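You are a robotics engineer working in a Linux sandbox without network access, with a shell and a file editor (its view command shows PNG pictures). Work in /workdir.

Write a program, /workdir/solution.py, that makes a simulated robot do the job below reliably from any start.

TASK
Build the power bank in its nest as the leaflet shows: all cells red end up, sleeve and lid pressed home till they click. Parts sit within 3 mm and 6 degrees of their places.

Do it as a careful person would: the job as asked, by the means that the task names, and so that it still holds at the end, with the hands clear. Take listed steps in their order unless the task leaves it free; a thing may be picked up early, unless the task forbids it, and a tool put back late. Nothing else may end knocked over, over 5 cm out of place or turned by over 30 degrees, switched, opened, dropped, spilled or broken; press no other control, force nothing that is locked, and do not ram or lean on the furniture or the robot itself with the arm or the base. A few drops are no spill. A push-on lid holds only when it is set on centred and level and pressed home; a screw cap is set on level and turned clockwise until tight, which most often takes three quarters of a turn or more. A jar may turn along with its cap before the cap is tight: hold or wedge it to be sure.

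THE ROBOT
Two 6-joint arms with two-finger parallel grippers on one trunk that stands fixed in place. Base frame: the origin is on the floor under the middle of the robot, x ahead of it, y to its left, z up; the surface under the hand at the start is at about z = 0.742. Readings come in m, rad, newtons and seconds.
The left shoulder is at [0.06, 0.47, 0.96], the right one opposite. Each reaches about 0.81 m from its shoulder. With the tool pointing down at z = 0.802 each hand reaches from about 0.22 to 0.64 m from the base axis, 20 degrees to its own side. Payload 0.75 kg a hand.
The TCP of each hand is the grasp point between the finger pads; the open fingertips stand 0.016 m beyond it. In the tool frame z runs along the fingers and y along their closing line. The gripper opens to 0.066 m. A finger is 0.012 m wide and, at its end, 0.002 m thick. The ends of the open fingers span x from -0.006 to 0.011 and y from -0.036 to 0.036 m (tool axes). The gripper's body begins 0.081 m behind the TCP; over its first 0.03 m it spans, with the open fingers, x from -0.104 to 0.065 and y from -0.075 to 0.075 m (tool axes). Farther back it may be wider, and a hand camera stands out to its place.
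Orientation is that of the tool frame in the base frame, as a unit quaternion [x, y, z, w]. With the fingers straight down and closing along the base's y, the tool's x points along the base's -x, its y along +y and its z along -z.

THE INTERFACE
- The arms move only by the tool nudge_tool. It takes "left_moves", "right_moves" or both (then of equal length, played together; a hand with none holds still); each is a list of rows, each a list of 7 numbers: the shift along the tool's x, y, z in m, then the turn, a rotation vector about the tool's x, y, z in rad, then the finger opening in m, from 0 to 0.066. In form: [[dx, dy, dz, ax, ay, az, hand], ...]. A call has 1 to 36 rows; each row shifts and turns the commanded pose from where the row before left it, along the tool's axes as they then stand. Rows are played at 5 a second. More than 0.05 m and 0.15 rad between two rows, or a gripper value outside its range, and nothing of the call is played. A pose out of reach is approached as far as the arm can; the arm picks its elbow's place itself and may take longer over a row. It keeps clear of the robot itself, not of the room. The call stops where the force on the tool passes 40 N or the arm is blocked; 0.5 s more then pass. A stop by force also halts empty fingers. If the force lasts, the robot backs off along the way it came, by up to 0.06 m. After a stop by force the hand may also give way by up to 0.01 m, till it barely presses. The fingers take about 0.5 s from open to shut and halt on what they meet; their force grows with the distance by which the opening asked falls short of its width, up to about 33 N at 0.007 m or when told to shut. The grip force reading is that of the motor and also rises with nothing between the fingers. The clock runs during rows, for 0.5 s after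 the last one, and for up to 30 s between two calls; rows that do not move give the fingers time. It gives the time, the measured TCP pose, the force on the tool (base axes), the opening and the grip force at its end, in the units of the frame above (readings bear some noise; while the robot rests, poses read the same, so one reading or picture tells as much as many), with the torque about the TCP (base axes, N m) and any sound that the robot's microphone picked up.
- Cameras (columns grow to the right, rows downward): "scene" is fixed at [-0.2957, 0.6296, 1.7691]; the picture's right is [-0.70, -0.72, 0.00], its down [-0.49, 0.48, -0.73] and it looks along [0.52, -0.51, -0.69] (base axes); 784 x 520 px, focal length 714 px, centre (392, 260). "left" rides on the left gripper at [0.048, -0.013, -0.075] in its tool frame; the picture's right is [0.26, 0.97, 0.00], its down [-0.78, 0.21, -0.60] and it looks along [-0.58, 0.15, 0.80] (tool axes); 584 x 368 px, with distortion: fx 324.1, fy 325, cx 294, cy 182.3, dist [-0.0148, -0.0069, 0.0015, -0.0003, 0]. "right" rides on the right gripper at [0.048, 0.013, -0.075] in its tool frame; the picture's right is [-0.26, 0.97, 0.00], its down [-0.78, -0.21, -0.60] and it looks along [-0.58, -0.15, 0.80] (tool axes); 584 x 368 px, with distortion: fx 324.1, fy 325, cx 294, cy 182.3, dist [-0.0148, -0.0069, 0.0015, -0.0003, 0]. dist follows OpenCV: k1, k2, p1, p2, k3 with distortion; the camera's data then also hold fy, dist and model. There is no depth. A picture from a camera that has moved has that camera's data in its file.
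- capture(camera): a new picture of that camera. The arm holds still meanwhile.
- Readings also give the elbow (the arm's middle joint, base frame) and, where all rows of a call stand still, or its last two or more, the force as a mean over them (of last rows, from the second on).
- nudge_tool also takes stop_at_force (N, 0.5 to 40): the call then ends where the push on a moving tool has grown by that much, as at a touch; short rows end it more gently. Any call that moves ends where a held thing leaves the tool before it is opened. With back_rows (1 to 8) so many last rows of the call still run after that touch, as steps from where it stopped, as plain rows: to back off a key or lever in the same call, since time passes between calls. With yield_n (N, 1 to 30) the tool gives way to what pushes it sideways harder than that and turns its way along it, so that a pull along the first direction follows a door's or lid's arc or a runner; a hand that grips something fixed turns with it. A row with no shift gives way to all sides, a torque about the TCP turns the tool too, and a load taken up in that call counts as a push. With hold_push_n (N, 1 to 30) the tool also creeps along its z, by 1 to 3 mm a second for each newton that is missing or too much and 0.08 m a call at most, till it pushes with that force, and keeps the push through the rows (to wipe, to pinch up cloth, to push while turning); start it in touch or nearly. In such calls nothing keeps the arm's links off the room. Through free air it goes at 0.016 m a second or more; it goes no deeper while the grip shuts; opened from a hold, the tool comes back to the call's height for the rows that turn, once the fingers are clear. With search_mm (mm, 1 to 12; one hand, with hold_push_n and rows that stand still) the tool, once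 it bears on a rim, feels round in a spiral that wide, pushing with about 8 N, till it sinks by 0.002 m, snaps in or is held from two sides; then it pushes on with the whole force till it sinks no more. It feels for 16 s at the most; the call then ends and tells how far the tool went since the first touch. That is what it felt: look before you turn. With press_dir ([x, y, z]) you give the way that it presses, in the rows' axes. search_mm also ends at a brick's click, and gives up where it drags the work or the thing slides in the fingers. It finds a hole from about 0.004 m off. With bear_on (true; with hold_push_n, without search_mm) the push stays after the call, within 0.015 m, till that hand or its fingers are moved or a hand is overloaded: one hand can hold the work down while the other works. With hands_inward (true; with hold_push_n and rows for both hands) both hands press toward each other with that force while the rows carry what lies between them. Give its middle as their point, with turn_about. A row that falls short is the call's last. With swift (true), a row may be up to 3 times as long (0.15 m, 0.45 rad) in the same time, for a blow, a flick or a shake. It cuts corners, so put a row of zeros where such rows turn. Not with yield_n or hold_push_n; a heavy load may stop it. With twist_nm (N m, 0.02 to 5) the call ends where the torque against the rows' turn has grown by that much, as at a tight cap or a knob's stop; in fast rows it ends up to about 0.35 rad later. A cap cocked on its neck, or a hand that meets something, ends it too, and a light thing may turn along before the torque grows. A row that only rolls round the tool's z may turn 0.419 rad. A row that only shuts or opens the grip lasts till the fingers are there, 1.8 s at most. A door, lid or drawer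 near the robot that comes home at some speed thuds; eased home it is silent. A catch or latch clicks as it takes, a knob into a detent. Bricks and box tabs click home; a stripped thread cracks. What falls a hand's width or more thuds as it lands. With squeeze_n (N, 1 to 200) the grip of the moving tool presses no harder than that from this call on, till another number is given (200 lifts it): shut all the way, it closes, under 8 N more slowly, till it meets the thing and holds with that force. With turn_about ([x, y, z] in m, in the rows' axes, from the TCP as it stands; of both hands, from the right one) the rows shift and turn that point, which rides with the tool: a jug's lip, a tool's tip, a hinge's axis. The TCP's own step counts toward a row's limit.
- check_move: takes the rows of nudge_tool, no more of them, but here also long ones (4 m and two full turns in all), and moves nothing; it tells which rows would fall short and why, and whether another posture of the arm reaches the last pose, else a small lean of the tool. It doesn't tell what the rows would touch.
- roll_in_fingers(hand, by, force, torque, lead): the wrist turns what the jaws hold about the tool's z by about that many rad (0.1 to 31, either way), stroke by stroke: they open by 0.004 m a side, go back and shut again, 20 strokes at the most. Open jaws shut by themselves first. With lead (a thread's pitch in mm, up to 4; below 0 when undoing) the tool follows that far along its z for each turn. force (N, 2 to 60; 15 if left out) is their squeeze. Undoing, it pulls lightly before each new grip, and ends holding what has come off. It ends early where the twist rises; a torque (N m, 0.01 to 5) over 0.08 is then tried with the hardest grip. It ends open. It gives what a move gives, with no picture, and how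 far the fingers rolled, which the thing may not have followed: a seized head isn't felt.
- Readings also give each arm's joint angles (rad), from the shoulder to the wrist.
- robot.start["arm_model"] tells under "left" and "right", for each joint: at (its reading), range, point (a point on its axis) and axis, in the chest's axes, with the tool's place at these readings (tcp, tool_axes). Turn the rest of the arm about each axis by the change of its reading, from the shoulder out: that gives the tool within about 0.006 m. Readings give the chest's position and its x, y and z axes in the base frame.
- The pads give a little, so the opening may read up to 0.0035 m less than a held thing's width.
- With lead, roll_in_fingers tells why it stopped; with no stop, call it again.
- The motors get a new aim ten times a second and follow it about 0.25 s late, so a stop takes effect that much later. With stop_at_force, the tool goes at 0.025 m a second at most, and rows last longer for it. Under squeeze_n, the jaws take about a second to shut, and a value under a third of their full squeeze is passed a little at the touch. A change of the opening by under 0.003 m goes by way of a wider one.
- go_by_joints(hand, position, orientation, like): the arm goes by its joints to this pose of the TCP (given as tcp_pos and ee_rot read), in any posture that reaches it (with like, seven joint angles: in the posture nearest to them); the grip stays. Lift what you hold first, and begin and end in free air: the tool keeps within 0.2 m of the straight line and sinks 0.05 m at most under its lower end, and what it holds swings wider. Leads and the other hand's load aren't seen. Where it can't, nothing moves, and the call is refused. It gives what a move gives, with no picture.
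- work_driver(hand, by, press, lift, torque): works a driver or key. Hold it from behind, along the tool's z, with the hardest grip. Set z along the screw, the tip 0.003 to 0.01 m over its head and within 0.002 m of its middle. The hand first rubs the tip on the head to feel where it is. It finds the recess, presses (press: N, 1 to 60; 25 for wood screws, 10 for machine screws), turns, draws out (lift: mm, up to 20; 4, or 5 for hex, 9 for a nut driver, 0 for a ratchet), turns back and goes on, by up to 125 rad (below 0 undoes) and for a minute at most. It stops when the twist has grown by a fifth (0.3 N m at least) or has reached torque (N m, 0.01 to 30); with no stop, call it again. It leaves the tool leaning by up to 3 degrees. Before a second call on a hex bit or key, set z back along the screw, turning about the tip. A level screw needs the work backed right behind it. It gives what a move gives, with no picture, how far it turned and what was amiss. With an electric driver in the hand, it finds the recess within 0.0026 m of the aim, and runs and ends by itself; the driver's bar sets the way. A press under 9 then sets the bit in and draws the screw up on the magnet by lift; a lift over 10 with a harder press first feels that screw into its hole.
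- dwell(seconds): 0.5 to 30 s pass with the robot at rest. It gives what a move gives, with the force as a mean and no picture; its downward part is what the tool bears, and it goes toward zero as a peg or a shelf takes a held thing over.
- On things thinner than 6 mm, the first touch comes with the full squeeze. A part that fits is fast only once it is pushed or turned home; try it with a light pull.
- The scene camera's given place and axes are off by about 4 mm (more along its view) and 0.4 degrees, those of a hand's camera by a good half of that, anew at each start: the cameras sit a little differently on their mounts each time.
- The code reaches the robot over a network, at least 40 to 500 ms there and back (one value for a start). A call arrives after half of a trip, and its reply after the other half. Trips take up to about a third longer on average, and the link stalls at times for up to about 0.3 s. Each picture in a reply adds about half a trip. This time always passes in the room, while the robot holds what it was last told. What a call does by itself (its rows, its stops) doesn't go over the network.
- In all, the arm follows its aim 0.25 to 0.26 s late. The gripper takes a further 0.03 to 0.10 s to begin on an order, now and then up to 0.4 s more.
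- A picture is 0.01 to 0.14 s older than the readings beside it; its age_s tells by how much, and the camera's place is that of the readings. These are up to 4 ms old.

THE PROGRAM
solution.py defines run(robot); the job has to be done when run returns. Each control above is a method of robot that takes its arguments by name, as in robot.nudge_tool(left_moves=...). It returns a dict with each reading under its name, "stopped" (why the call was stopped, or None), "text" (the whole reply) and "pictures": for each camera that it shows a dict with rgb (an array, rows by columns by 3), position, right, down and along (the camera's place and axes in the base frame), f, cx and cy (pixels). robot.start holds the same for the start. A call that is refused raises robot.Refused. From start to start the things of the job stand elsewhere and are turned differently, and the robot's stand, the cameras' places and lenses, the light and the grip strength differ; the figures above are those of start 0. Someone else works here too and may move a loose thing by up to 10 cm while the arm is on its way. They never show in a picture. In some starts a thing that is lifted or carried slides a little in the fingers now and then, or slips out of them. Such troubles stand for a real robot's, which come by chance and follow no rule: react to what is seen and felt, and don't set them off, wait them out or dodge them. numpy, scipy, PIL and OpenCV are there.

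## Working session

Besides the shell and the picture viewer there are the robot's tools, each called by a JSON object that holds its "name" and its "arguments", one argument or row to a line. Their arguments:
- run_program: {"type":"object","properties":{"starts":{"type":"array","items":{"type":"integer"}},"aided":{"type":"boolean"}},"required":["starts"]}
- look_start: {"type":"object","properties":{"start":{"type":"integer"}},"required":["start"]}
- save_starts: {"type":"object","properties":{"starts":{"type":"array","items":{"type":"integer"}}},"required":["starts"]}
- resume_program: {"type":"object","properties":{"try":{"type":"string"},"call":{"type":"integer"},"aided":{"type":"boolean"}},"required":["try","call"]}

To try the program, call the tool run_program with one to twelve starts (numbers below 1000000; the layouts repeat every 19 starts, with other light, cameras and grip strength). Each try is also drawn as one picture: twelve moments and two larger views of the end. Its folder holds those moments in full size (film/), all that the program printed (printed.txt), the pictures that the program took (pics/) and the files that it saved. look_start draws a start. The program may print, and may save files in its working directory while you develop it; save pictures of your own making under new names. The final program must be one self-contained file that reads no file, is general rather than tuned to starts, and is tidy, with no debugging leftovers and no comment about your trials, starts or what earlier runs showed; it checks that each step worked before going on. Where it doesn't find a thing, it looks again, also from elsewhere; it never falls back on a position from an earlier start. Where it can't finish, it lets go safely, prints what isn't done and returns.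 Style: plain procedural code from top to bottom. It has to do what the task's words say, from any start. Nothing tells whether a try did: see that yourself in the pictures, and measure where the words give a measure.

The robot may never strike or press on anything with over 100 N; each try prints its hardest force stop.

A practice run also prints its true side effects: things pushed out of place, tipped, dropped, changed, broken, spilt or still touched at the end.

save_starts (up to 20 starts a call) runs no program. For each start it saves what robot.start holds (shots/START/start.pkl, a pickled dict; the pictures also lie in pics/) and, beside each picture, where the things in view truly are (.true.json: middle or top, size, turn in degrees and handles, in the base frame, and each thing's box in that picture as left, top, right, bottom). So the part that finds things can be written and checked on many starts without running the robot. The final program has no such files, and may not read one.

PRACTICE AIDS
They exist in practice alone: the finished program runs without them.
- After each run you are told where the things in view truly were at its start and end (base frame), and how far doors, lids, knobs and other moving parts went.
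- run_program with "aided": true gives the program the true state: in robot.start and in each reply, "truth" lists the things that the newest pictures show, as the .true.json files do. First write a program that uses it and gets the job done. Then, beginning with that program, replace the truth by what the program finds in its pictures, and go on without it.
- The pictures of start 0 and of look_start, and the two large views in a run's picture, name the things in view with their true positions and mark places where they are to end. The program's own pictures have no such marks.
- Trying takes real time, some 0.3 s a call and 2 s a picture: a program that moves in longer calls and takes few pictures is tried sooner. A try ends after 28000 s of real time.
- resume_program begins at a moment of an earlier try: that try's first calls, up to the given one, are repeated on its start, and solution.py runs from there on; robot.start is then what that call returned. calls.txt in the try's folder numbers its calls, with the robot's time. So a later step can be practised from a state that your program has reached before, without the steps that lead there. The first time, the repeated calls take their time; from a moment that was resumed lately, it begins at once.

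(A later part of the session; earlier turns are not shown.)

```bash
cd /workdir; cat src/n_handle.py
```

```text
# ----------------------------------------------------------------------------
# Handling: picking up, lowering into a place, letting go.
# ----------------------------------------------------------------------------

SQUEEZE = 32
LIGHT_PUSH = 4 * MM
PUSHES = (1, 1.5, 2, 3.5, 5, 7, 9, 11, 13, 15)
FEEL_ROUND = np.array([(0, 0, 0), (0, 0, 0), (1, 0, 0), (-1, 0, 0), (0, 1, 0), (0, -1, 0)]) * 1.2 * MM


def lower(job, arm, miss_of, until, entry=-np.inf, within=0.9 * MM):
    """Lowers the tool till it is `until` above its goal or is held up, steering by the miss that
    `miss_of` tells. Above the height `entry` it is in free air, and goes no lower till the
    level miss is small enough for the height that is left. Gives the height that it has got to."""
    height, stuck, waits = -miss_of()[2], 0, 0
    for _ in range(80):
        miss = miss_of()
        sunk, height = height + miss[2], -miss[2]
        free = height > entry
        if free and sunk > MM:
            arm.drag = np.clip(bearing(arm), 0, 8 * MM)
        pressed = bearing(arm) - arm.drag
        stuck = stuck + 1 if pressed > 0.6 * LIGHT_PUSH and sunk < 0.4 * MM else 0
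        to_go = height - (max(entry, until) if height > entry - 2 * MM else until)
        wait = free and waits < 14 and size(miss[:2]) > within + np.clip(0.2 * (to_go - 3 * MM), 0, 2.5 * MM)
        if stuck > 3 or height < until + 0.5 * MM and not wait:
            break
        sink = min(np.clip(0.5 * to_go, 2.5 * MM, 8 * MM), height - until + 0.5 * MM) * (not wait)
        steer(job, arm, miss, max(min(sink, LIGHT_PUSH * (1 + free) - pressed), -MM), free)
        waits += wait
    return -miss_of()[2]


def come_down_to(job, arm, tool):
    follow(job, arm, [motor_angles(arm, tool)], stride=15 * MM)


def grips(arm, thing):
    return abs(arm.gap - width_of(thing) + MM) < 3 * MM


def check_table(job, arm, thing, close=False):
    """Makes sure that whatever shows in the picture has stayed where it was. From `close` by, the thing has to show."""
    expected = [(other, other.pose) for other in known(job)]
    view = take_stock(job, arm)
    fit = view.fits.get(thing.name)
    missed = not thing.built and not confirmed(view, thing) and (close or fit and fit.shown > 0.6)
    for other, T in expected:
        gone = other.pose is None or other is thing and missed
        if gone or size(step_between(T, other.pose) / np.repeat([20 * MM, 20 * DEG], 3)) > 1:
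            raise Trouble(f"the {other.kind} is not where it was")


def pick_up(job, arm, thing, grip):
    def miss():
        return apply(thing.pose @ grip, TIP) - apply(tool_pose(arm), TIP)

    clear = max(apply(thing.pose, thing.form["corners"])[:, 2].max() - apply(thing.pose @ grip, TIP)[2], 0)
    arm.opening = WIDE_OPEN
    travel(job, arm, raised(thing.pose @ grip, clear + HOVER))
    doubt(job, thing, free_axes(thing, thing.pose, (3, 3, 0.5), 0.3, 3))
    check_table(job, arm, thing)
    come_down_to(job, arm, raised(thing.pose @ grip, clear + 28 * MM))
    come_down_to(job, arm, raised(thing.pose @ grip, clear + 14 * MM))
    check_table(job, arm, thing, close=True)
    arm.opening = opening_for(thing)
    by_touch = apply(thing.pose @ grip, TIP)[2] < MAT + 2 * MM and thing.height < 5 * MM
    height = lower(job, arm, miss, *((-3 * MM, 2 * MM) if by_touch else (0,)), within=1.2 * MM)
    for other in [job.named["stand"], *loose_things(job)]:
        if other.pose is not None and other is not thing and size(middle_of(other) - middle_of(thing)) < 0.2:
            doubt(job, other, free_axes(other, other.pose, (1.2, 1.2, 0.1), 0.2, 1))
    if height > (3.5 if by_touch else 2) * MM:
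        raise Trouble(f"the fingers do not get round the {thing.kind}")
    set_opening(job, arm, 0, squeeze_n=SQUEEZE)
    if not grips(arm, thing):
        set_opening(job, arm, max(opening_for(thing), arm.gap + 6 * MM))
        raise Trouble(f"the {thing.kind} is not in the fingers")
    take_hold(job, arm, thing)
    rise(job, arm, HOVER)
    get_clear(job, arm)
    check_load(job, arm, thing)


def take_hold(job, arm, thing):
    """The jaws centre the thing and square it to their closing line; the rest stays as it was seen."""
    middle = pose(UP * thing.height / 2)
    held = inv(tool_pose(arm)) @ thing.pose @ middle
    axis = held[:3, 2 if thing.folds == ROUND or on_its_side(thing) else 1]
    held = moved(held, np.r_[0, -held[1, 3], 0, np.cross(axis, unit(axis * ((1, 0, 1) if thing.folds == ROUND else (0, 1, 0))))])
    held, thing.lay = held @ inv(middle), is_lying(thing)
    believe(job, thing, held, spread_of((0, 0.3, 0), (0.4, 0, 0.4)) + slide_in_jaws(held, 1, 1.5), arm)


def slide_in_jaws(held, shift, angle):
    """The covariance of a slide along the pads, and of a swing about the line between them."""
    X = carried_to(TIP, held[:3, 3])
    return X @ spread_of((shift, 0.05, shift), (0.05, angle, 0.05)) @ X.T


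def allow_for_swing(job, view, thing):
    """Starts a held thing's estimate anew if the picture shows it clearly slid or swung in the fingers."""
    def fit_at(swing, shift, angle):
        held = pose(TIP, about_y(swing * DEG)) @ pose(-TIP) @ thing.pose
        spread = axes @ slide_in_jaws(held, shift, angle) @ axes.T + spread_of(0.4, 0.4)
        return locate(view, thing.form, tool @ held, spread, blinds, 2)

    tool, blinds = tool_pose(view.arm), blinds_for(job, view, thing)
    axes = np.kron(np.eye(2), tool[:3, :3])
    steady = fit_at(0, 0.8, 1.5)
    swung = max(filter(None, (fit_at(swing, 2.5, 2.5) for swing in (0, -5, 5, -10, 10, -16, 16))),
                key=lambda fit: fit.evidence, default=None)
    if swung and swung.support > thing.fair and (not steady or swung.evidence > steady.evidence + 12):
        held = inv(tool) @ swung.pose
        believe(job, thing, held, spread_of(0.3, 0.4) + slide_in_jaws(held, 1, 1.5), view.arm)


def check_load(job, arm, thing, others=()):
    """Sees how the thing now sits in the fingers; tells whether the picture showed that."""
    if not grips(arm, thing):
        raise Trouble(f"the {thing.kind} is no longer in the fingers")
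    for shift, angle, leeway in ((0.5, 1, 0), (2, 3, 0.12)):
        view = look(job, arm, others)
        allow_for_swing(job, view, thing)
        doubt(job, thing, slide_in_jaws(thing.pose, shift, angle))
        fit = track(job, view, thing, blinds_for(job, view, thing), leeway)
        if fit and fit.counts:
            return True
    return False


def landmarks(job, place):
    nest = job.named["nest"]
    return [nest] + [place.base] * (place.base is not nest) if place.base else []


def miss_of_place(thing, place):
    return pose_at(place)[:3, 3] - pose_of(thing)[:3, 3]


def put_down(job, arm, thing, place, spin):
    """Lowers the held thing into a place. Where it meets the rim, it is lifted and tried a little aside."""
    def tool_goal():
        return pose_at(place) @ spin @ inv(thing.pose)

    def miss():
        return miss_of_place(thing, place) + aside

    around, seated = landmarks(job, place), max(place.lift + MM, 2 * MM) if place.base else place.lift + 6 * MM
    for base in around[1:]:
        doubt(job, base, spread_of((0.3, 0.3, 0.1), (0.1, 0.1, 0.3)))
    travel(job, arm, raised(tool_goal(), place.entry + HOVER))
    check_load(job, arm, thing, around)
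    come_down_to(job, arm, raised(tool_goal(), place.entry + 30 * MM))
    for aside in FEEL_ROUND:
        come_down_to(job, arm, raised(tool_goal(), place.entry + 17 * MM))
        if not check_load(job, arm, thing, around) and place.base:
            raise Trouble(f"the {thing.kind} does not show in the fingers")
        if place.base:
            lower(job, arm, miss, max(place.entry + 6 * MM, place.lift + 3 * MM), within=1.5 * MM)
            look(job, arm, [thing, *around])
        height = lower(job, arm, miss, place.lift or -MM, place.entry, 0.9 * MM if place.base else 5 * MM)
        if place.lift > place.entry:
            look(job, arm, [thing, *around])
            height = lower(job, arm, miss, place.lift, place.entry, 0.4 * MM)
        if height < max(seated, place.entry - 4 * MM):
            return
        seated = min(seated, height - 0.8 * MM)
        rise(job, arm, 28 * MM)
    raise Trouble(f"the {thing.kind} does not go into its place")


def press_home(job, arm, clicks):
    """Pushes harder and harder while there have been only `clicks` clicks or a catch has popped open."""
    for force in PUSHES:
        if job.clicks > clicks and not job.popped:
            return
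        bear_down(job, arm, force)
    if job.clicks == clicks or job.popped:
        raise Trouble("there is no click")


def let_go(job, arm, thing, place):
    """Eases the grip, then opens as wide as there is room, with the arm slack so that it does not spring aside."""
    if not place.lift or thing.built:
        slacken(job, arm)
    tool, cloud = tool_pose(arm), cloud_of(known(job))
    openings = [opening_for(thing, margin * MM) for margin in (8 if place.base else 30, 6, 4.5, 3.2, 1.5)]
    rooms = [distance_to(jaws_shape(round(opening / MM)), tool, cloud, 2 * MM) for opening in openings]
    spread = free_axes(thing, pose_at(place), 2.5, 3, 2)
    if place.base:
        believe_on(job, thing, place.base, place.offset, spread)
    else:
        believe(job, thing, raised(pose_of(thing), place.offset[2, 3] - pose_of(thing)[2, 3]), spread)
    send(job, arm, np.zeros((2, 6)), squeeze_n=3)
    set_opening(job, arm, openings[-1])
    opening = openings[np.argmax(np.array(rooms) >= min(1.5 * MM, rooms[-1]))]
    if opening > arm.opening + 3 * MM:
        set_opening(job, arm, opening)
    rise(job, arm, HOVER)
    set_opening(job, arm, WIDE_OPEN)


def point_at(job, thing, top):
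    """Takes the shut fingertips to just over the point `top` of a thing; gives the arm."""
    turns = [about_z(heading * DEG) @ about_y(np.pi - slant * DEG)
             for heading in range(0, 360, 20) for slant in range(-30, 31, 15)]
    tools = np.array([pose(apply(thing.pose, top) - R @ TIP, R) for R in turns])
    cloud = cloud_of(other for other in known(job) if other is not thing)
    options = [(cost + crowding(arm, thing, thing.pose, raised(tool, 3 * MM), 0, cloud), arm, tool)
               for arm in job.arms.values()
               for cost, tool in zip(posture_cost(arm, tools) + posture_cost(arm, raised(tools, HOVER)), tools)
               if np.isfinite(cost)]
    cost, arm, tool = min(options, key=lambda option: option[0], default=(np.inf, None, None))
    if not np.isfinite(cost):
        raise Trouble(f"the fingers cannot get at the {thing.kind}")
    arm.opening = WIDE_OPEN
    travel(job, arm, raised(tool, HOVER))
    check_table(job, arm, thing)
    arm.opening = 0
    come_down_to(job, arm, raised(pose(apply(thing.pose, top) - tool[:3, :3] @ TIP, tool[:3, :3]), 18 * MM))
    lower(job, arm, lambda: apply(thing.pose, top) - apply(tool_pose(arm), TIP), 3.5 * MM, 3.5 * MM, 1.5 * MM)
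    return arm


def lift_off(job, arm):
    slacken(job, arm)
    rise(job, arm, HOVER)
    set_opening(job, arm, WIDE_OPEN)


def slide(job, thing, shift):
    """Drags a thing a little way with the fingertips; gives the arm."""
    points = apply(thing.pose, thing.cloud) - middle_of(thing)
    top = thing.cloud[np.argmax(points[:, 2] - np.linalg.norm(points[:, :2], axis=1))]
    arm = point_at(job, thing, top)
    lower(job, arm, lambda: apply(thing.pose, top) - apply(tool_pose(arm), TIP), -12 * MM, np.inf)
    shift_aim(job, arm, shift, stride=3 * MM)
    lift_off(job, arm)
    return arm


def press_lid(job, lid):
    """Presses on the loose lid between its openings. Held in the jaws, it would jerk the sleeve off its catch."""
    clicks = job.clicks
    arm = point_at(job, lid, np.array([0, 3 * MM, lid.height]))
    try:
        press_home(job, arm, clicks)
    finally:
        lift_off(job, arm)
    return arm
```

```bash
cd /workdir; cat src/o_main.py; cat src/d_kin.py
```

```text
# ----------------------------------------------------------------------------
# The job.
# ----------------------------------------------------------------------------

ORDER = ("cap", "green", "cage", *["cell"] * 6, "blue", "red", "button", "sleeve", "lid")
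LATCHING = ("sleeve", "lid")
MOST_LEGS = 24
TIP_OVERS = ((0.55, 2), (0.72, 2), (0.72, 15), (0.82, 28), (0.85, 42))  # share of the steepest lean, and drop in mm
SEATS = {  # what a part sits on and where; over that, the heights of the first touch and of letting go; in mm
    "cap": ("nest", (0, 0, 0.2), 3.5, (0,)),
    "green": ("cap", (0, 0, 7.8), 5.2, (6.5, 8, 9.5, 11, 13)),
    "cage": ("cap", (0, 0, 9.4), 3.6, (0,)),
    "cell": ("cage", (0, 0, 0.9), 35, (10, 14, 18, 22, 26)),
    "blue": ("cage", (0, 0, 67.4), 13, (2.5,)),
    "red": ("cage", (0, 0, 74.1), 5.4, (1.8,)),
    "button": ("red", (*SWITCH, 3.65), 3.7, (1.2,)),
    "sleeve": ("cap", (0, 0, 7), 85, (2,)),
    "lid": ("sleeve", (0, 0, 75.4), 7, (2.5,)),
}


def begin(robot):
    """The records of both arms and of all things. Each camera's mount is trued up on its own fingers."""
    names = [name for kind in KINDS for name in ([f"cell {k + 1}" for k in range(6)] if kind == "cell" else [kind])]
    job = Record(robot=robot, arms={}, things=[], clicks=0, popped=False, setbacks=0, faced=[], hints=[], followed=[],
                 dice=np.random.default_rng(0),
                 spread=block_diag(ARM_SPREAD, ARM_SPREAD, np.zeros((6 * len(names) + 6,) * 2)),
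                 mat=np.zeros(GROUND.shape[:2], bool), unseen=np.ones(GROUND.shape[:2]))
    for k, name in enumerate(names + ["leaflet"]):
        sort = name.split()[0]
        job.things.append(Record(name=name, kind=sort, pose=None, holder=None, built=False, fallen=False, slot=48 + 6 * k,
                                 **vars(KINDS.get(sort) or kind(leaflet_shape(), "pale"))))
    job.named = {thing.name: thing for thing in job.things}
    for k, hand in enumerate(HANDS):
        joints = joints_read(robot.start, hand)
        mount = inv(tool_at(hand, joints)) @ view_of(robot.start["pictures"][hand]).stated
        job.arms[hand] = Record(hand=hand, slot=24 * k, joints=joints, zeros=np.zeros(6), mount=mount,
                                stated_mount=mount, base=np.eye(4), wobble=np.zeros(6), aim=joints,
                                aim_known=False, opening=WIDE_OPEN, gap=robot.start[hand + "_opening"],
                                fence=WORK_AREA[1, 0], sticks=False, drag=0)
    for arm in job.arms.values():
        view = take_view(job, arm)
        track(job, view, Record(form=view.jaws, pose=np.eye(4), holder=arm, slot=None, fair=0.6, good=0.6), [])
        arm.tint = finger_tint(view)
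    return job


def seats_for(job, sort):
    base, (x, y, z), entry, lifts = SEATS[sort]
    offsets = [pose(np.array([*xy, z]) * MM) for xy in (POCKETS if sort == "cell" else [(x, y)])]
    taken = [thing.pose[:3, 3] for thing in job.things if thing.built and thing.kind == sort]
    return [site(job.named[base], offset, entry * MM, lift * MM, lift / 8) for offset in offsets for lift in lifts
            if all(size((job.named[base].pose @ offset)[:3, 3] - other) > 10 * MM for other in taken)]


def seat_under(job, thing):
    """The free seat that a part is in or right over, if there is one."""
    seats = seats_for(job, thing.kind) if job.named[SEATS[thing.kind][0]].pose is not None else []
    return min((place for place in seats if size(miss_of_place(thing, place)[:2]) < 12 * MM),
               key=lambda place: size(miss_of_place(thing, place)[:2]), default=None)


def room_on_mat(job, thing, points):
    """How far points are from the edge of the bare mat, and from all things but this one."""
    def indices(points):
        return np.moveaxis(points[..., :2] - GROUND[0, 0, :2], -1, 0) / PITCH

    free = np.uint8(job.mat)
    taken = np.round(indices(cloud_of(other for other in known(job) if other is not thing))).astype(int)
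    free[tuple(np.clip(taken.T, 0, np.array(free.shape) - 1).T)] = 0
    room = cv2.distanceTransform(np.pad(free, 1), cv2.DIST_L2, 5)[1:-1, 1:-1] * PITCH
    return map_coordinates(room, indices(points), order=1)


def spots_for(job, thing, R=np.eye(3), count=12, drop=0.0, cost=0.0):
    """Places on the bare mat, away from the nest, where a thing that is turned by R can be set down or dropped."""
    stance = resting(thing.form, R)
    half = np.abs(apply(stance, thing.form["corners"]))[:, :2].max(axis=0)
    if drop:
        half = np.maximum(half, thing.form["high"][:2]) + 4 * MM + 0.2 * drop
    footprint = np.array(list(itertools.product(*np.linspace(-half, half, 5).T, [0])))
    points, yaws = GROUND[job.mat], np.arange(0, 360 / (thing.folds if R[2, 2] == 1 else 1), 30) * DEG
    spots = np.c_[np.repeat(points[:, :2], len(yaws), axis=0), np.tile(yaws, len(points))]
    room = room_on_mat(job, thing, laid_out(spots, footprint)).min(axis=1).reshape(-1, len(yaws))
    away = np.linalg.norm(points - job.named["nest"].pose[:3, 3], axis=1, keepdims=True) - size(half)
    costs = 3 * np.maximum(1 - room / (45 * MM), 0) + 3 * np.maximum(1 - away / 0.14, 0)
    scores = (room > 14 * MM) * (away > 70 * MM) * (away < 0.39) / (1 + costs + 5 * np.abs(points[:, 1:2]))
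    return [site(None, level(points[k], yaws[i]) @ stance, drop, drop, cost + costs[k, i])
            for k in best_apart(points * (1, 1, 0), scores.mean(axis=1), 45 * MM, count) for i in np.flatnonzero(scores[k])]


def tip_overs(job, thing):
    """Places where a part that has fallen over is let go leaning, so that it falls upright."""
    axis, half = ((1, 0, 0), thing.width / 2) if on_its_side(thing) else ((0, 1, 0), thing.form["high"][0])
    steepest = np.array(axis) * np.arctan2(half, thing.height / 2)
    return [place for rank, (share, drop) in enumerate(TIP_OVERS) for side in (SIDES if thing.folds == 1 else (1,))
            for place in spots_for(job, thing, turn(side * share * steepest), 4, drop * MM, 2 + 2 * rank)]


def on_nest(job, thing):
    local = apply(inv(job.named["nest"].pose) @ pose_of(thing), thing.cloud)
    return (np.abs(local[:, :2]) < (52 * MM, 45 * MM)).all(axis=1).any()


def way_for(job, thing, to_seat, obstacles=None):
    """The next leg toward a thing's seat, or else toward a spot where it stands upright and out of the way."""
    upright, lying = spots_for(job, thing), []
    if is_lying(thing) and thing.kind == "cell":
        lying = spots_for(job, thing, LYING[:3, :3])
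    elif is_lying(thing):
        to_seat, upright = False, upright + tip_overs(job, thing)
        angles = (90, -90) if thing.height > 5 * MM else (180,)
        lying = [place for angle in angles for place in spots_for(job, thing, about_y(angle * DEG), 6)]
    goals, spots = (seats_for(job, thing.kind), upright + lying) if to_seat else (upright, lying)
    if not goals or width_of(thing) > WIDE_OPEN - 6 * MM:
        return None
    best = None
    for rank, lean in enumerate([np.eye(4), *leans_for(thing)]):
        if not best or best.cost > RELAY_COST * (1 + rank + is_lying(thing)):
            leg = plan(job, thing, goals, spots, obstacles or known(job), lean)
            if leg:
                leg.cost += RELAY_COST * (min(rank, 0.5) if is_lying(thing) else rank)
            best = cheapest([best, leg])
    return best and Record(**vars(best), thing=thing, to_seat=to_seat)


def hindrance(job, leg):
    """The loose thing that is most in the way of the hand on this leg."""
    def room(other):
        jaws, cloud = jaws_shape(round(opening_for(leg.thing) / MM)), cloud_of([other])
        return min(distance_to(form, T, cloud) for form in (HAND, jaws) for T in (leg.thing.pose @ leg.grip, leg.tool))

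    return min((other for other in loose_things(job) if other is not leg.thing), key=room, default=None)


def cheapest(legs):
    return min(filter(None, legs), key=lambda leg: leg.cost, default=None)


def next_leg(job, sort):
    """What to move next so that a thing of this sort gets built in."""
    for thing in known(job):
        if thing.holder:
            to_seat = thing.kind == sort and job.setbacks % 2 == 0
            return way_for(job, thing, to_seat) or way_for(job, thing, False)
    loose = loose_things(job)
    astray = [thing for thing in loose if is_lying(thing) or on_nest(job, thing)]
    leg = cheapest(way_for(job, thing, thing.kind == sort) for thing in astray)
    if leg:
        return leg
    wanted = [thing for thing in loose if thing.kind == sort]
    leg = cheapest(way_for(job, thing, True) for thing in wanted)
    if not leg or leg.cost > 2 * RELAY_COST:
        fixed = [thing for thing in known(job) if thing.built or not thing.width]
        free = cheapest(way_for(job, thing, True, fixed) for thing in wanted)
        if free and (not leg or leg.cost > free.cost + RELAY_COST):
            return way_for(job, hindrance(job, free), False) or leg
    return leg


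def sits_in(thing, T, place):
    """Whether a thing at T is down in its seat."""
    local = inv(pose_at(place)) @ T
    height, tilt = (5 * MM, 6 * DEG) if thing.kind == "cell" else (2 * MM, (7 if thing.folds == ROUND else 2.5) * DEG)
    middle = apply(local, thing.form["middle"]) - thing.form["middle"]
    return size(middle[:2]) < 2.5 * MM and middle[2] < height and tilt_of(local) < tilt


def inspect(job, arm, thing, place):
    """Makes sure that a thing sits in its seat: it has to fit the picture there about as well as
    anywhere near. If in doubt, it is looked at from a second and a third side."""
    snug = free_axes(thing, pose_at(place), (0.6, 0.6, 0.3), 0.3, 0.8)
    for _ in range(3):
        view = look(job, arm, [*landmarks(job, place), thing])
        blinds, free_fit = blinds_for(job, view, thing), view.fits[thing.name]
        if thing.kind == "cell" and confirmed(view, thing) and red_end_seen(view, thing.pose, blinds) == False:
            turn_ends(job, thing)
            raise Trouble("the cell is the wrong way up")
        fits = (free_fit, locate(view, thing.form, pose_at(place), 2 * snug, blinds))
        if thing.built or confirmed(view, thing) and any(
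                fit.support > free_fit.support - 0.04 and sits_in(thing, fit.pose, place) for fit in filter(None, fits)):
            believe_on(job, thing, place.base, place.offset, snug)
            track(job, view, thing, blinds)
            thing.built = True
            return
        doubt(job, thing, free_axes(thing, thing.pose, 1.5, 2, 2))
        arm = face(job, middle_of(thing) + thing.form["middle"][2] * UP, 0.17 + thing.form["radius"], thing) or arm
    raise Trouble(f"the {thing.kind} does not sit in its place")


def carry(job, leg):
    thing, arm = leg.thing, leg.arm
    if not thing.holder:
        pick_up(job, arm, thing, leg.grip)
        leg = way_for(job, thing, leg.to_seat) or leg
    latches, clicks = leg.place.base and thing.kind == "sleeve", job.clicks
    try:
        put_down(job, arm, thing, leg.place, leg.spin)
        if latches:
            press_home(job, arm, clicks)
    except Trouble:
        if not (latches and job.clicks > clicks and seat_under(job, thing) and grips(arm, thing)):
            raise
    thing.built = bool(latches)
    let_go(job, arm, thing, leg.place)
    if leg.place.base and thing.kind == "lid":
        look(job, arm, [*landmarks(job, leg.place), thing])
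        if job.clicks == clicks or job.popped:
            arm = press_lid(job, thing)
        thing.built = True
    if leg.place.base:
        inspect(job, arm, thing, leg.place)
    elif leg.place.lift:
        lose(job, thing)
    elif not confirmed(take_stock(job, arm), thing):
        raise Trouble(f"the {thing.kind} does not stand where it was put")


def settle(job, sort, clicked):
    """Sees to a part that has come to lie in its seat, or has caught on its rim; tells whether there is one."""
    for thing in loose_things(job):
        place = thing.kind == sort and not is_lying(thing) and seat_under(job, thing)
        if place and sits_in(thing, thing.pose, place) and (clicked or sort not in LATCHING):
            arm = face(job, middle_of(thing) + thing.form["middle"][2] * UP, 0.17 + thing.form["radius"], thing)
        elif place and sort == "green":
            way = miss_of_place(thing, place) + 15 * MM * thing.pose[:3, 2]
            arm = slide(job, thing, unit(way * (1, 1, 0)) * (size(miss_of_place(thing, place)[:2]) + 5 * MM))
            doubt(job, place.base, spread_of((1, 1, 0.1), (0.1, 0.1, 1)))
            believe_on(job, thing, place.base, place.offset, spread_of(2.5, (3, 3, 2)))
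        else:
            continue
        if arm:
            inspect(job, arm, thing, place)
            return True
    return False


def work_loose(job, sort):
    """Where no way is found for a part, it is first looked at anew, and then drawn away from
    what is next to it; a far one also toward the robot."""
    for thing in [thing for thing in loose_things(job) if thing.kind == sort][:1]:
        if job.setbacks % 2:
            others = cloud_of(other for other in known(job) if other is not thing)
            away = middle_of(thing) - others[np.linalg.norm(others - middle_of(thing), axis=1).argmin()]
            way = unit(away * (1, 1, 0)) - (2 * (middle_of(thing)[0] > 0.56), 0, 0)
            slide(job, thing, about_z(job.dice.normal(0, 0.1 * job.setbacks)) @ unit(way) * 40 * MM)
            thing.fallen = True
            lose(job, thing)
        else:
            unsettle(job, thing)


def get_ready(job):
    """Notices a thing that has left the fingers, and takes the hands out from among the things."""
    for arm in job.arms.values():
        thing = load_of(job, arm)
        if thing and not grips(arm, thing):
            thing.fallen, place = True, seat_under(job, thing)
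            if place:
                believe_on(job, thing, place.base, raised(place.offset, 3 * MM), free_axes(thing, pose_at(place), 2, 3, 2))
                unsettle(job, thing)
            else:
                lose(job, thing)
        get_clear(job, arm)


def build_in(job, sort):
    """Gets one more thing of this sort into its seat; tells whether that worked."""
    done, clicks, stuck, job.setbacks = sum(thing.built for thing in job.things), job.clicks, 0, 0
    for _ in range(MOST_LEGS):
        leg = None
        try:
            get_ready(job)
            at_hand = any(thing.kind == sort and not thing.built for thing in known(job))
            search(job, 8 if at_hand and job.named["nest"].pose is not None else 30)
            if job.named["nest"].pose is None:
                return False
            if job.setbacks % 4 == 3 or not settle(job, sort, job.clicks > clicks):
                leg = next_leg(job, sort)
                stuck = 0 if leg else stuck + 1
                if not leg:
                    work_loose(job, sort)
                    raise Trouble(f"no way is found to take the {sort} to its place")
                carry(job, leg)
        except Trouble as trouble:
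            print(f"Setback: {trouble}.")
            job.setbacks += 1
            for thing in loose_things(job):
                if thing is leg.thing if leg else thing.kind == sort and seat_under(job, thing):
                    unsettle(job, thing)
        if sum(thing.built for thing in job.things) > done:
            return True
        if stuck > 5:
            break
    return False


def finish(job):
    """Sets down whatever is still held, and takes both hands away."""
    for arm in job.arms.values():
        for _ in range(3):
            with contextlib.suppress(Trouble):
                get_ready(job)
                leg = load_of(job, arm) and way_for(job, load_of(job, arm), False)
                if leg:
                    carry(job, leg)
                park(job, arm)


def run(robot):
    job = begin(robot)
    survey(job)
    search(job)
    left = list(ORDER)
    while left and build_in(job, left[0]):
        left.pop(0)
    finish(job)
    print(f"Not done: {', '.join(left)}." if left else "The power bank is built; sleeve and lid have clicked.")
# ----------------------------------------------------------------------------
# Kinematics. Joints: waist, shoulder, elbow, forearm roll, wrist bend, wrist roll.
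# ----------------------------------------------------------------------------

HANDS = ("left", "right")
SHOULDER = {"left": np.array([0.06, 0.47, 0.96]), "right": np.array([0.06, -0.47, 0.96])}
UPPER_ARM, FOREARM, WRIST_TO_TCP, ELBOW_CRANK = 0.30594, 0.3, 0.1997, 0.1974
LOWEST = np.array([-3.054, -1.815, 0.1974, -3.054, -1.832, -3.054])
HIGHEST = np.array([3.054, 1.2217, 3.106, 3.054, 2.199, 3.054])


def about_y(a):
    return np.array([[np.cos(a), 0, np.sin(a)], [0, 1, 0], [-np.sin(a), 0, np.cos(a)]])


def about_z(a):
    return np.array([[np.cos(a), -np.sin(a), 0], [np.sin(a), np.cos(a), 0], [0, 0, 1]])


def chain(hand, q):
    """The tool's pose, and each joint's axis with a point on it."""
    waist = about_z(q[0])
    elbow = SHOULDER[hand] + waist @ about_y(q[1] + ELBOW_CRANK) @ UP * UPPER_ARM
    forearm = waist @ about_y(q[1] + q[2])
    wrist = elbow + forearm[:, 2] * FOREARM
    bent = forearm @ about_z(q[3]) @ about_y(q[4])
    tool = pose(wrist + bent[:, 2] * WRIST_TO_TCP, bent @ about_z(q[5]))
    axes = np.array([UP, waist[:, 1], waist[:, 1], forearm[:, 2], bent[:, 1], bent[:, 2]])
    return tool, axes, np.array([SHOULDER[hand], SHOULDER[hand], elbow, wrist, wrist, wrist])


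def tool_at(hand, q):
    return chain(hand, q)[0]


def jacobian(hand, q):
    tool, axes, points = chain(hand, q)
    return tool, np.c_[np.cross(axes, tool[:3, 3] - points), axes].T


def joints_for(hand, T):
    """The joint angles for a tool pose or a stack of poses, elbow up; NaN where it is too far away."""
    x, y, z = np.moveaxis(T[..., :3, 3] - T[..., :3, 2] * WRIST_TO_TCP - SHOULDER[hand], -1, 0)
    bend = (x * x + y * y + z * z - UPPER_ARM ** 2 - FOREARM ** 2) / (2 * UPPER_ARM * FOREARM)
    bend = np.where(np.abs(bend) <= 1, np.arccos(np.clip(bend, -1, 1)), np.nan)
    lean = np.arctan2(np.hypot(x, y), z) - np.arctan2(FOREARM * np.sin(bend), UPPER_ARM + FOREARM * np.cos(bend))
    waist, pitch = np.arctan2(y, x), lean + bend
    cw, sw, cp, sp = np.cos(waist), np.sin(waist), np.cos(pitch), np.sin(pitch)
    forearm = np.array([[cw * cp, sw * cp, -sp], [-sw, cw, 0 * cw], [cw * sp, sw * sp, cp]])
    R = np.einsum("ij...,...jk->ik...", forearm, T[..., :3, :3])
    return np.stack([waist, lean - ELBOW_CRANK, bend + ELBOW_CRANK, np.arctan2(R[1, 2], R[0, 2]),
                     np.arccos(np.clip(R[2, 2], -1, 1)), np.arctan2(R[2, 1], -R[2, 0])], axis=-1)


def joints_near(hand, q, T, angle_error):
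    """Sharpens coarse joint angles by a reading of the tool's pose."""
    weight = np.repeat([1 / (0.05 * MM), 1 / angle_error], 3)
    for _ in range(2):
        tool, J = jacobian(hand, q)
        q = q + np.linalg.lstsq(np.r_[J * weight[:, None], np.eye(6) / 0.001],
                                np.r_[step_between(tool, T) * weight, np.zeros(6)], rcond=None)[0]
    return q


def joints_read(reply, hand):
    q = np.array(reply[hand + "_joint angles"])[[0, 1, 3, 4, 5, 6]] * ((-1, 1, 1, -1, 1, -1) if hand == "left" else 1)
    T = pose(reply[hand + "_tcp_pos"], Rotation.from_quat(reply[hand + "_ee_rot"]).as_matrix())
    return joints_near(hand, q, T, 0.001)
```

```bash
cd /workdir; cat dev/h2.py; echo ------; cat dev/x6.py; echo ------; cat dev/x7.py; echo -----; cat dev/ck.py; head -c 600 dev/state.py
```

```text
import pickle,time,traceback
np.set_printoptions(precision=2,suppress=True,linewidth=200)
SC=np.repeat([MM,DEG],3)
LOG=[];VIEWS=[];STATE=None;JOB=[];SUM=[]
f1=lambda v,s=1e3:' '.join('%.1f'%(x*s) for x in v)
_out=open('dbg.txt','w')
def D(*a):
    j=JOB[0] if JOB else None
    print(f'[{j.robot.n if j else 0}]',*a,file=_out,flush=True)
_print=print
def print(*a,**k):
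    if not k: D('!!',*a)
    _print(*a,**k)
_steer=steer
def steer(job,arm,miss,sink,free=False):
    LOG.append((arm.hand,arm.aim.copy(),arm.joints.copy(),miss,bearing(arm)));D('      ',f1(miss),'p %.1f'%(bearing(arm)*1e3),'s %.1f'%(sink*1e3),'F' if free else '',f1((arm.aim-arm.joints)[:3]));_steer(job,arm,miss,sink,free)
_bd=bear_down
def bear_down(job,arm,force):
    _bd(job,arm,force);t=load_of(job,arm);pl=t and t.kind in SEATS and seat_under(job,t)
    D('      push',force,f1(step_between(pose_at(pl),pose_of(t))/SC,1) if pl else f1(apply(tool_pose(arm),TIP)),'p %.1f'%(bearing(arm)*1e3),'F',f1(job.reply[arm.hand+'_wrist_force'],1),'lead',f1(arm.aim-arm.joints),'tau',f1(tau(job,arm),1))
def tau(job,arm): return -jacobian(arm.hand,arm.joints)[1].T@np.r_[job.reply[arm.hand+'_wrist_force'],job.reply[arm.hand+'_moment']]
_look=look
def look(job,arm,things):
    before={t.name:t.pose for t in things};v=_look(job,arm,things)
    VIEWS.append(Record(tag='',hand=arm.hand,jpg=cv2.imencode('.jpg',v.rgb,[1,97,cv2.IMWRITE_JPEG_SAMPLING_FACTOR,cv2.IMWRITE_JPEG_SAMPLING_FACTOR_444])[1],stated=v.stated,pose=v.pose,focal=v.focal,centre=v.centre,dist=v.dist,faint=v.faint,joints=arm.joints,gap=arm.gap,tool=tool_pose(arm),tint=arm.tint,mount=arm.mount,poses={t.name:pose_of(t) for t in known(job)},held=[t.name for t in job.things if t.holder],fits={n:f and (f.support,f.shown) for n,f in v.fits.items()}))
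    D(f'  look{len(VIEWS)-1}{arm.hand[0]}:',' '.join(f'{n}{"" if f.counts else "?"} {f.support:.2f}/{f.shown:.1f}/{size(job.named[n].pose[:3,3]-before[n][:3,3])*1e3:.1f}' for n,f in v.fits.items() if f))
    LAST[:]=[v];return v
LAST=[]
_pl=press_lid
def press_lid(job,lid):
    D('  LID rests',f1(step_between(pose_at(seats_for(job,'lid')[0]),lid.pose)/SC,1));return _pl(job,lid)
_inspect=inspect
def inspect(job,arm,t,place):
    _inspect(job,arm,t,place);v=LAST[0]
    if t.kind in ('blue','red','button','sleeve'):
        ref=job.named['sleeve' if t.kind=='sleeve' else 'cap'];fr=locate(v,ref.form,ref.pose,spread_of(1,.7),blinds_for(job,v,ref));R=fr.pose if fr and t.kind=='sleeve' else ref.pose
        for n in ('cage','blue','red','button'):
            o=job.named[n]
            if o.built:
                f=locate(v,o.form,o.pose,spread_of((1.5,1.5,.3),(.3,.3,1.5)),blinds_for(job,v,o))
                if f and f.shown>.2:
                    d=f.pose[:3,3]-R[:3,3];D('  OFF',t.kind,n,f1(d),'yaw %.1f'%((((yaw_of(f.pose)-yaw_of(R))/DEG+90)%180)-90),'%.2f/%.1f'%(f.support,f.shown))
                    if t.kind=='sleeve' and n=='red': SUM.append('[red '+f1(d[:2])+']')
def where(t): return f'{t.name} at {f1(middle_of(t))} yaw {yaw_of(pose_of(t))/DEG:.0f} tilt {tilt_of(pose_of(t))/DEG:.0f}'
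_lose=lose
def lose(job,t): D('  LOSE',where(t));_lose(job,t)
_discover=discover
def discover(job,view):
    b={t.name for t in known(job)};_discover(job,view)
    for t in known(job):
        if t.name not in b: D('  FOUND',where(t));VIEWS[-1].poses[t.name]=t.pose;VIEWS[-1].fits[t.name]=None
_face=face
def face(job,target,d,thing=None):
    a=_face(job,target,d,thing);D('  face',f1(target),thing and thing.name,a and a.hand);return a
_way_for=way_for
def way_for(job,t,to_seat,ob=None):
    t0=time.process_time();leg=_way_for(job,t,to_seat,ob)
    D('  way',t.name,'held' if t.holder else '','seat' if to_seat else 'aside','free' if ob else '',leg and f'{leg.arm.hand} cost {leg.cost:.1f} final {leg.final} tilt {np.arccos(-leg.tool[2,2])/DEG:.0f} camup {leg.tool[2,0]>0} tip {f1(apply(leg.grip,TIP))} lift {leg.place.lift*1e3:.0f} to {f1(pose_at(leg.place)[:3,3])}','t %.1f'%(time.process_time()-t0));return leg
_carry=carry
def carry(job,leg):
    D('==',where(leg.thing),leg.arm.hand,'final',leg.final,'t %.0f'%job.reply['t']);SUM.append(leg.thing.name.replace('ell ','')+('' if leg.place.base else '~'));_carry(job,leg)
_pick_up=pick_up
def pick_up(job,arm,t,grip):
    _pick_up(job,arm,t,grip);D('  held',f1(step_between(inv(grip),t.pose)/SC,1),'gap',arm.gap)
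_put_down=put_down
def put_down(job,arm,t,place,spin):
    _put_down(job,arm,t,place,spin);D('  at',f1(step_between(pose_at(place)@spin,pose_of(t))/SC,1),'lift',place.lift,'p %.1f'%(bearing(arm)*1e3))
_slide=slide
def slide(job,t,shift):
    D('== slide',where(t),f1(shift));SUM.append('slide');return _slide(job,t,shift)
_afs=allow_for_swing
def allow_for_swing(job,v,t):
    b=t.pose;_afs(job,v,t)
    if t.pose is not b: D('  SWUNG',f1(step_between(b,t.pose)/SC,1))
_track=track
def track(job,v,t,bl,*a):
    f=_track(job,v,t,bl,*a)
    if t.holder and t.slot and f and VIEWS: VIEWS[-1].poses[t.name]=pose_of(t);VIEWS[-1].fits[t.name]=(f.support,f.shown);D(f'    load {f.support:.2f}/{f.shown:.1f}',f.counts)
    return f
_sits_in=sits_in
def sits_in(t,T,place):
    r=_sits_in(t,T,place);D('  sits',r,f1(step_between(pose_at(place),T)/SC,1));return r
_get_ready=get_ready
def get_ready(job):
    checkpoint(job);_get_ready(job)
class Counted:
    def __init__(s,r,n=0): s.r=r;s.n=n;s.start=r.start;s.Refused=r.Refused
    def __getattr__(s,k):
        f=getattr(s.r,k)
        def g(**kw):
            s.n+=1
            try: r=f(**kw)
            except s.Refused as e: D('   REFUSED',k,e);raise
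            if r.get('heard'): D('   heard',r['heard']);SUM.append('<'+r['heard']+'>')
            if r.get('stopped'): D('   STOP',r['stopped'],'|',r['text'][:300].replace('\n',' '))
            elif 'reach' in r.get('text',''): D('   TEXT',r['text'][:300].replace('\n',' '))
            return r
        return g
_begin=begin
def checkpoint(job):
    r=job.robot;job.robot=None;rep=job.reply;job.reply={k:v for k,v in rep.items() if k!='pictures'}
    keep=[(t.form,t.cloud) for t in job.things]
    for t in job.things: t.form=t.cloud=None
    pickle.dump(job,open(f'ck_{r.n:04d}.pkl','wb'))
    for t,k in zip(job.things,keep): t.form,t.cloud=k
    job.robot=r;job.reply=rep
def restore(robot):
    import base64,zlib
    job=pickle.loads(zlib.decompress(base64.b85decode(STATE)));job.robot=Counted(robot,STATE_N);vars(job).setdefault('popped',False)
    for t in job.things:
        vars(t).update(vars(KINDS.get(t.kind) or kind(leaflet_shape(),'pale')))
        for k,x in dict(fallen=False,lay=False,ends_seen=1).items(): vars(t).setdefault(k,x)
    return job
def begin(robot):
    JOB.append(_begin(Counted(robot)));return JOB[0]
_run=run
def run(robot):
    try:
        if STATE:
            job=restore(robot);JOB.append(job);left=list(ORDER)[sum(t.built for t in job.things):]
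            while left and build_in(job,left[0]): left.pop(0)
            finish(job);print('left',left)
        else: _run(robot)
    except Exception: print(traceback.format_exc()[-900:])
    finally:
        job=JOB[0];print(' '.join(SUM),'| calls',job.robot.n,'views',len(VIEWS),'cpu %.0f'%time.process_time());job.robot=None;job.reply=None
        pickle.dump((job,LOG,VIEWS),open('log.pkl','wb'))
------
def TR(job,tag):
    out=[]
    for cam in ('scene',):
        r=job.robot.capture(camera=cam)
        out+=[f"{t['name'].split()[-1]} {t['centre']} t{t['tilt']}" for t in r['truth'] if t['name'] in ('sleeve','port lid','bottom cap')]
    D('   TRUE',tag,' | '.join(out))
    return r
_bd2=bear_down
def bear_down(job,arm,force):
    _bd2(job,arm,force)
    if job.reply.get('heard'): D('   TEXT',job.reply['text'][-500:].replace('\n',' ; '),repr(job.reply['heard']))
    D('      q',f1(arm.joints));TR(job,force)
_lo=lift_off
def lift_off(job,arm):
    _lo(job,arm);r=TR(job,'off');D(r['text'][:200])
_to=point_at
def point_at(job,t,top):
    TR(job,'before');a=_to(job,t,top);D('   at',f1(apply(tool_pose(a),TIP)),'z',tool_pose(a)[:3,2],'y',tool_pose(a)[:3,1],a.hand,'lead',f1(a.aim-a.joints),'q',f1(a.joints));return a
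------
_cdt=check_table
def check_table(job,arm,thing,close=False):
    _cdt(job,arm,thing,close)
    if thing.kind=='lid' and thing.pose[2,3]>0.8 and not close:
        base=arm.aim.copy();W=[]
        for k in (0,1,2,3,2,1,0,-1,-2,-3,-4,-3,-2,-1,0,1,2):
            play(job,arm,[base+k*np.array([3,-6,8,5,5,10])*1e-3],rest=2);W.append((arm.aim.copy(),arm.joints.copy(),tau(job,arm)))
            D('   wig',k,'dq',f1(arm.joints-base),'lead',f1(arm.aim-arm.joints),'tau',' '.join('%.2f'%x for x in tau(job,arm)))
        A,Q,T=map(np.array,zip(*W))
        for j in range(6):
            c=np.polyfit(A[:,j]-Q[:,j],T[:,j],1);D('   K',j,'%.0f centre %.1f resid %.2f range %.2f %.2f'%(c[0],-c[1]/c[0]*1e3,np.std(np.polyval(c,A[:,j]-Q[:,j])-T[:,j]),T[:,j].min(),T[:,j].max()))
        play(job,arm,[base])
-----
import sys,glob,base64,zlib,os
f=sorted(glob.glob(f'/workdir/runs/{sys.argv[1]}*/ck_*{sys.argv[2]}*.pkl'))[-1];n=int(os.path.basename(f)[3:7])
open('/workdir/dev/state.py','w').write(f'STATE={base64.b85encode(zlib.compress(open(f,"rb").read()))!r}\nSTATE_N={n}\n');print(f,n)
STATE=b'c$~bvc_5YB_djkPN)eJY7?PnRAtYyS^E_mhA(`hPQxcM)5DhXnA#;h4`8<y)WEPocnKLvAq2JMP-|u@r_uk{)-{<=|e>mqn_S$Q&{jAq(t-YRowjW7Uu`a>)R~V_=C1(rQ$S`V68wY253sn;b3s+|oGmFT(k=z=QK9O8uq%KaTPHvH^VI(Fl4zAxXk=R>Ux<y(O{cJ&EZQ^JiX-yGE;%bj;sYDP)X6t0*=!WZ-!O`8p`4X?OnUjkJuY<e2n~jN!i^-+PFe+mg3o|E2S2q`TGdG;FFw*ZWBg4oY&3`nxi|Z&TQi{+t@_M93B$pDQ5?N5B^{y~d^UWb|iV#_fM1}<a_%Cr7p;)A<s;c5Q-0S-vB?7ld(-0{>3poMZw6a1}X$P<U_|ypcrb&KIhmlB}W$dstN9_f)Y<yXsx9JnS7j=krirf`O;>5y8y)0auTqCV%tm!sKVZHmm$8Z4GD>_}-vMV$a=02T&Id?G-ohH(JxytR2F8W7ZEH!jSn|4HC!>;5&_GORI5ZcV2y*fC#JG%WzuOvz&*S`1bN6zQzcG;m7l5n~NIMqy{G=0PE3IU^N%dqJ)ldg0KZSF+}&dtM43L
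```

```bash
cd /workdir; cat src/i_room.py src/h_look.py; diff bak/src_f/g_motion.py src/g_motion.py; diff bak/src_f/n_handle.py src/n_handle.py
```

```text
# ----------------------------------------------------------------------------
# Room: how near the hand comes to things, and paths that keep clear of them.
# ----------------------------------------------------------------------------

CRUISE = TABLE + 120 * MM


def cloud_of(things):
    return np.vstack([np.zeros((0, 3))] + [apply(thing.pose, thing.cloud) for thing in things if not thing.holder])


def load_of(job, arm):
    return next((thing for thing in job.things if thing.holder is arm), None)


def on_its_side(thing):
    """Whether the jaws close along a thing's z instead of its y, because it has come to stand on a long side."""
    return thing.folds < ROUND and abs(thing.pose[1, 2] if thing.holder else thing.pose[2, 1]) > 0.7


def width_of(thing):
    return thing.height if on_its_side(thing) else thing.width


def bodies_at(job, arm, tool, opening):
    """The shapes that move with the tool, each with its pose."""
    load = load_of(job, arm)
    gap = width_of(load) if load else opening
    return [(HAND, tool), (jaws_shape(round(gap / MM)), tool)] + ([(load.form, tool @ load.pose)] if load else [])


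def lowest_of(bodies):
    return min(apply(T, form["corners"])[:, 2].min() for form, T in bodies)


@lru_cache(64)
def hand_outline(gap):
    """Points along the edges of the hand and its fingers."""
    edges = [corners[[a, b]] for corners in HAND["solids"] + jaws_shape(gap)["solids"]
             for face in ConvexHull(corners).simplices for a, b in itertools.combinations(face, 2)]
    points = np.vstack([np.linspace(a, b, int(size(b - a) / (8 * MM)) + 2) for a, b in edges])
    return points[np.unique(np.floor(points / (5 * MM)), axis=0, return_index=True)[1]]


def room_to_fixtures(arm, joints, opening):
    """The hand's room to the wall behind the leaflet and to the robot's own deck. The controller
    keeps off the deck by its readings, with a margin, so the pose as it is read counts as well."""
    points = hand_outline(round(opening / MM))
    true, read = apply(tool_pose(arm, joints), points), apply(tool_at(arm.hand, joints), points)
    return min(arm.fence - true[:, 0].max(), distance_to(DECK, np.eye(4), true) + 4 * MM,
               distance_to(DECK, np.eye(4), read) - 2 * MM)


def room_at(job, arm, joints, cloud):
    bodies = bodies_at(job, arm, tool_pose(arm, joints), arm.opening)
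    return min(lowest_of(bodies) - TABLE, room_to_fixtures(arm, joints, arm.opening),
               *(distance_to(form, T, cloud) for form, T in bodies))


def room_along(job, arm, start, end, cloud):
    steps = int(np.abs(end - start) @ (30, 30, 25, 10, 10, 6)) + 2
    return min(room_at(job, arm, joints, cloud) for joints in np.linspace(start, end, steps)[1:])


def ways_out(job, arm, joints):
    """Postures near these joints with the hand at cruising height or above, more and more drawn in."""
    postures = []
    for drawn_in, extra in ((0, 0), (0.3, 0.02), (0, 0.07), (0.7, 0.06), (1.2, 0.1)):
        q = np.clip(joints + drawn_in * np.array([0, -0.6, 1, 0, -0.3, 0]), LOWEST + 0.1, HIGHEST - 0.1)
        q[4] = max(q[4], min(joints[4], 0.25))
        while q[1] > -1 and lowest_of(bodies_at(job, arm, tool_pose(arm, q), arm.opening)) < CRUISE + extra:
            q[1] -= 0.03
        postures.append(q)
    return postures


def path_to(job, arm, end):
    """Waypoints to the motor angles `end`: the first path with ample room, or else the roomiest."""
    start, cloud = arm.joints, cloud_of(known(job))
    enough = min(20 * MM, 0.8 * room_at(job, arm, start, cloud), 0.8 * room_at(job, arm, end, cloud))
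    if np.abs(end - start).max() < 0.25 and room_along(job, arm, start, end, cloud) >= enough:
        return [end]
    outs = [(q, room_along(job, arm, start, q, cloud)) for q in ways_out(job, arm, start)]
    ins = [(q, room_along(job, arm, q, end, cloud)) for q in ways_out(job, arm, end)]
    best, most = None, -np.inf
    for i, k in sorted(itertools.product(range(len(outs)), repeat=2), key=sum):
        room = min(outs[i][1], ins[k][1])
        if room > most:
            room = min(room, room_along(job, arm, outs[i][0], ins[k][0], cloud) - 5 * MM)
        if room > most:
            best, most = [outs[i][0], ins[k][0], end], room
        if most >= enough:
            break
    if most < min(0, enough):
        raise Trouble("there is no free path")
    return best


def park_joints(arm):
    side = 1 if arm.hand == "left" else -1
    return np.array([-0.1 * side, -0.55, 2.25, 0, 1.3, 0])


def move_to(job, arm, joints):
    if np.isnan(joints).any():
        raise Trouble("the place is out of reach")
    if not arm.aim_known:
        regain_aim(job, arm)
    follow(job, arm, path_to(job, arm, joints), rest=1)


def park(job, arm):
    if size(arm.joints - park_joints(arm)) > 0.2:
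        move_to(job, arm, park_joints(arm))


def travel(job, arm, tool):
    """Takes the tool to a pose in free air, with the other arm out of the way."""
    for other in job.arms.values():
        if other is not arm:
            park(job, other)
    move_to(job, arm, motor_angles(arm, tool))


def rise(job, arm, height):
    """Straight up, as far as the arm's reach allows."""
    tool = tool_pose(arm)
    path = motor_angles(arm, np.array([raised(tool, h) for h in np.linspace(0, height, 5)[1:]]))
    follow(job, arm, [joints for joints in path if joints[2] > ELBOW_CRANK + 0.1], stride=12 * MM, rest=1)


def get_clear(job, arm):
    """Straight up till the hand and its load have room on all sides."""
    for _ in range(5):
        if room_at(job, arm, arm.joints, cloud_of(known(job))) > 8 * MM:
            break
        rise(job, arm, 25 * MM)
# ----------------------------------------------------------------------------
# Looking: every picture keeps the things in it, and the arm's errors, up to date.
# ----------------------------------------------------------------------------

def known(job):
    return [thing for thing in job.things if thing.pose is not None]


def middle_of(thing):
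    return apply(pose_of(thing), thing.form["middle"])


def blinds_for(job, view, thing=None):
    """What may hide a thing in this view: the fingers and all other things."""
    jaws = (view.jaws, view.pose @ inv(view.arm.mount), MM)
    return [jaws] + [(other.form, pose_of(other), 0.3 * MM) for other in known(job) if other is not thing]


def take_view(job, arm):
    view = view_of(job.robot.capture(camera=arm.hand)["pictures"][arm.hand])
    set_joints(job, arm, joints_near(arm.hand, arm.joints, view.stated @ inv(arm.stated_mount), 1e-4))
    view.arm, view.joints, view.pose, view.fits = arm, arm.joints, tool_pose(arm) @ arm.mount, {}
    view.jaws = jaws_shape(round(arm.gap / MM))
    return view


def track(job, view, thing, blinds, leeway=0):
    """Fits a thing where it is expected. A fit that counts goes into the filter."""
    rows = errors_in_view(job, view.arm, thing)
    spread = 2 * rows @ job.spread @ rows.T + spread_of(0.3, 0.2)
    fit = locate(view, thing.form, pose_of(thing), spread, blinds)
    if fit:
        vague = np.trace(spread[:3, :3]) > (12 * MM) ** 2
        fit.counts = fit.support + leeway > (thing.good if vague else thing.fair) and fit.shown > (0.6 if vague else 0.15)
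        if fit.counts:
            absorb(job, view, thing, fit)
    return fit


def look(job, arm, things):
    view = take_view(job, arm)
    for thing in things:
        if thing.pose is not None:
            view.fits[thing.name] = track(job, view, thing, blinds_for(job, view, thing))
    return view


def confirmed(view, thing):
    fit = view.fits.get(thing.name)
    return bool(fit) and fit.counts
6a7
> SHOULDER_FRICTION = 5.5  # as an upright force at the tool
122,126c123,129
<     """Pushes straight down with about this force beyond the friction. A command that is merely lowered
<     would push outward just as hard, so each joint is strained by its share of an upright force."""
<     per_newton = -jacobian(arm.hand, arm.joints)[1][2] / STIFFNESS
<     friction = np.ptp(play_of(arm, arm.joints)[:, 1]) / 2 / per_newton[1] + 0.5 * arm.drag / MM
<     play(job, arm, [slack_aim(arm) + (friction + force) * per_newton], stride=5 * MM)
---
>     """Strains each joint by its share of an upright force; a command that is merely lowered would push
>     outward just as hard. The force readings tell how the motors are strained now. Only the shoulder
>     is to move, so it alone gets more for its friction."""
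>     J = jacobian(arm.hand, arm.joints)[1]
>     strain = -J.T @ np.r_[job.reply[arm.hand + "_wrist_force"], job.reply[arm.hand + "_moment"]]
>     wanted = -J[2] * (force + np.eye(6)[1] * SHOULDER_FRICTION * (force > 0))
>     play(job, arm, [arm.aim + (wanted - strain) / STIFFNESS], stride=5 * MM, rest=1)
131c134
<     play(job, arm, [slack_aim(arm)], stride=8 * MM)
---
>     bear_down(job, arm, 0)
7c7
< PUSHES, FIRM_PUSH = (1, 1.5, 2, 3.5, 5, 7, 9, 12, 15, 18, 20), 9
---
> PUSHES = (1, 1.5, 2, 3.5, 5, 7, 9, 11, 13, 15)
66c66
<     arm.opening = opening_for(thing, 4 * MM)
---
>     arm.opening = opening_for(thing)
76c76
<         set_opening(job, arm, max(opening_for(thing, 4 * MM), arm.gap + 6 * MM))
---
>         set_opening(job, arm, max(opening_for(thing), arm.gap + 6 * MM))
148c148
<     around, seated = landmarks(job, place), place.lift + (2 if place.base else 6) * MM
---
>     around, seated = landmarks(job, place), max(place.lift + MM, 2 * MM) if place.base else place.lift + 6 * MM
173c173
<     """Pushes firmly, and harder still while there have been only `clicks` clicks or a catch has popped open."""
---
>     """Pushes harder and harder while there have been only `clicks` clicks or a catch has popped open."""
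174a175,176
>         if job.clicks > clicks and not job.popped:
>             return
176,179c178
<         if force >= FIRM_PUSH and job.clicks > clicks and not job.popped:
<             break
<     job.popped = False
<     if job.clicks == clicks:
---
>     if job.clicks == clicks or job.popped:
204,205c203,204
< def touch(job, thing, top):
<     """Sets the shut fingertips lightly on the point `top` of a thing; gives the arm."""
---
> def point_at(job, thing, top):
>     """Takes the shut fingertips to just over the point `top` of a thing; gives the arm."""
222c221
<     lower(job, arm, lambda: apply(thing.pose, top) - apply(tool_pose(arm), TIP), -12 * MM, np.inf)
---
>     lower(job, arm, lambda: apply(thing.pose, top) - apply(tool_pose(arm), TIP), 3.5 * MM, 3.5 * MM, 1.5 * MM)
235c234,236
<     arm = touch(job, thing, thing.cloud[np.argmax(points[:, 2] - np.linalg.norm(points[:, :2], axis=1))])
---
>     top = thing.cloud[np.argmax(points[:, 2] - np.linalg.norm(points[:, :2], axis=1))]
>     arm = point_at(job, thing, top)
>     lower(job, arm, lambda: apply(thing.pose, top) - apply(tool_pose(arm), TIP), -12 * MM, np.inf)
241,245c242,250
< def press_again(job, lid):
<     """Presses on the lid between its openings, so that a catch that has popped open takes again."""
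<     arm = touch(job, lid, np.array([0, 6 * MM, lid.height]))
<     press_home(job, arm, job.clicks)
<     lift_off(job, arm)
---
> def press_lid(job, lid):
>     """Presses on the loose lid between its openings. Held in the jaws, it would jerk the sleeve off its catch."""
>     clicks = job.clicks
>     arm = point_at(job, lid, np.array([0, 3 * MM, lid.height]))
>     try:
>         press_home(job, arm, clicks)
>     finally:
>         lift_off(job, arm)
>     return arm
```

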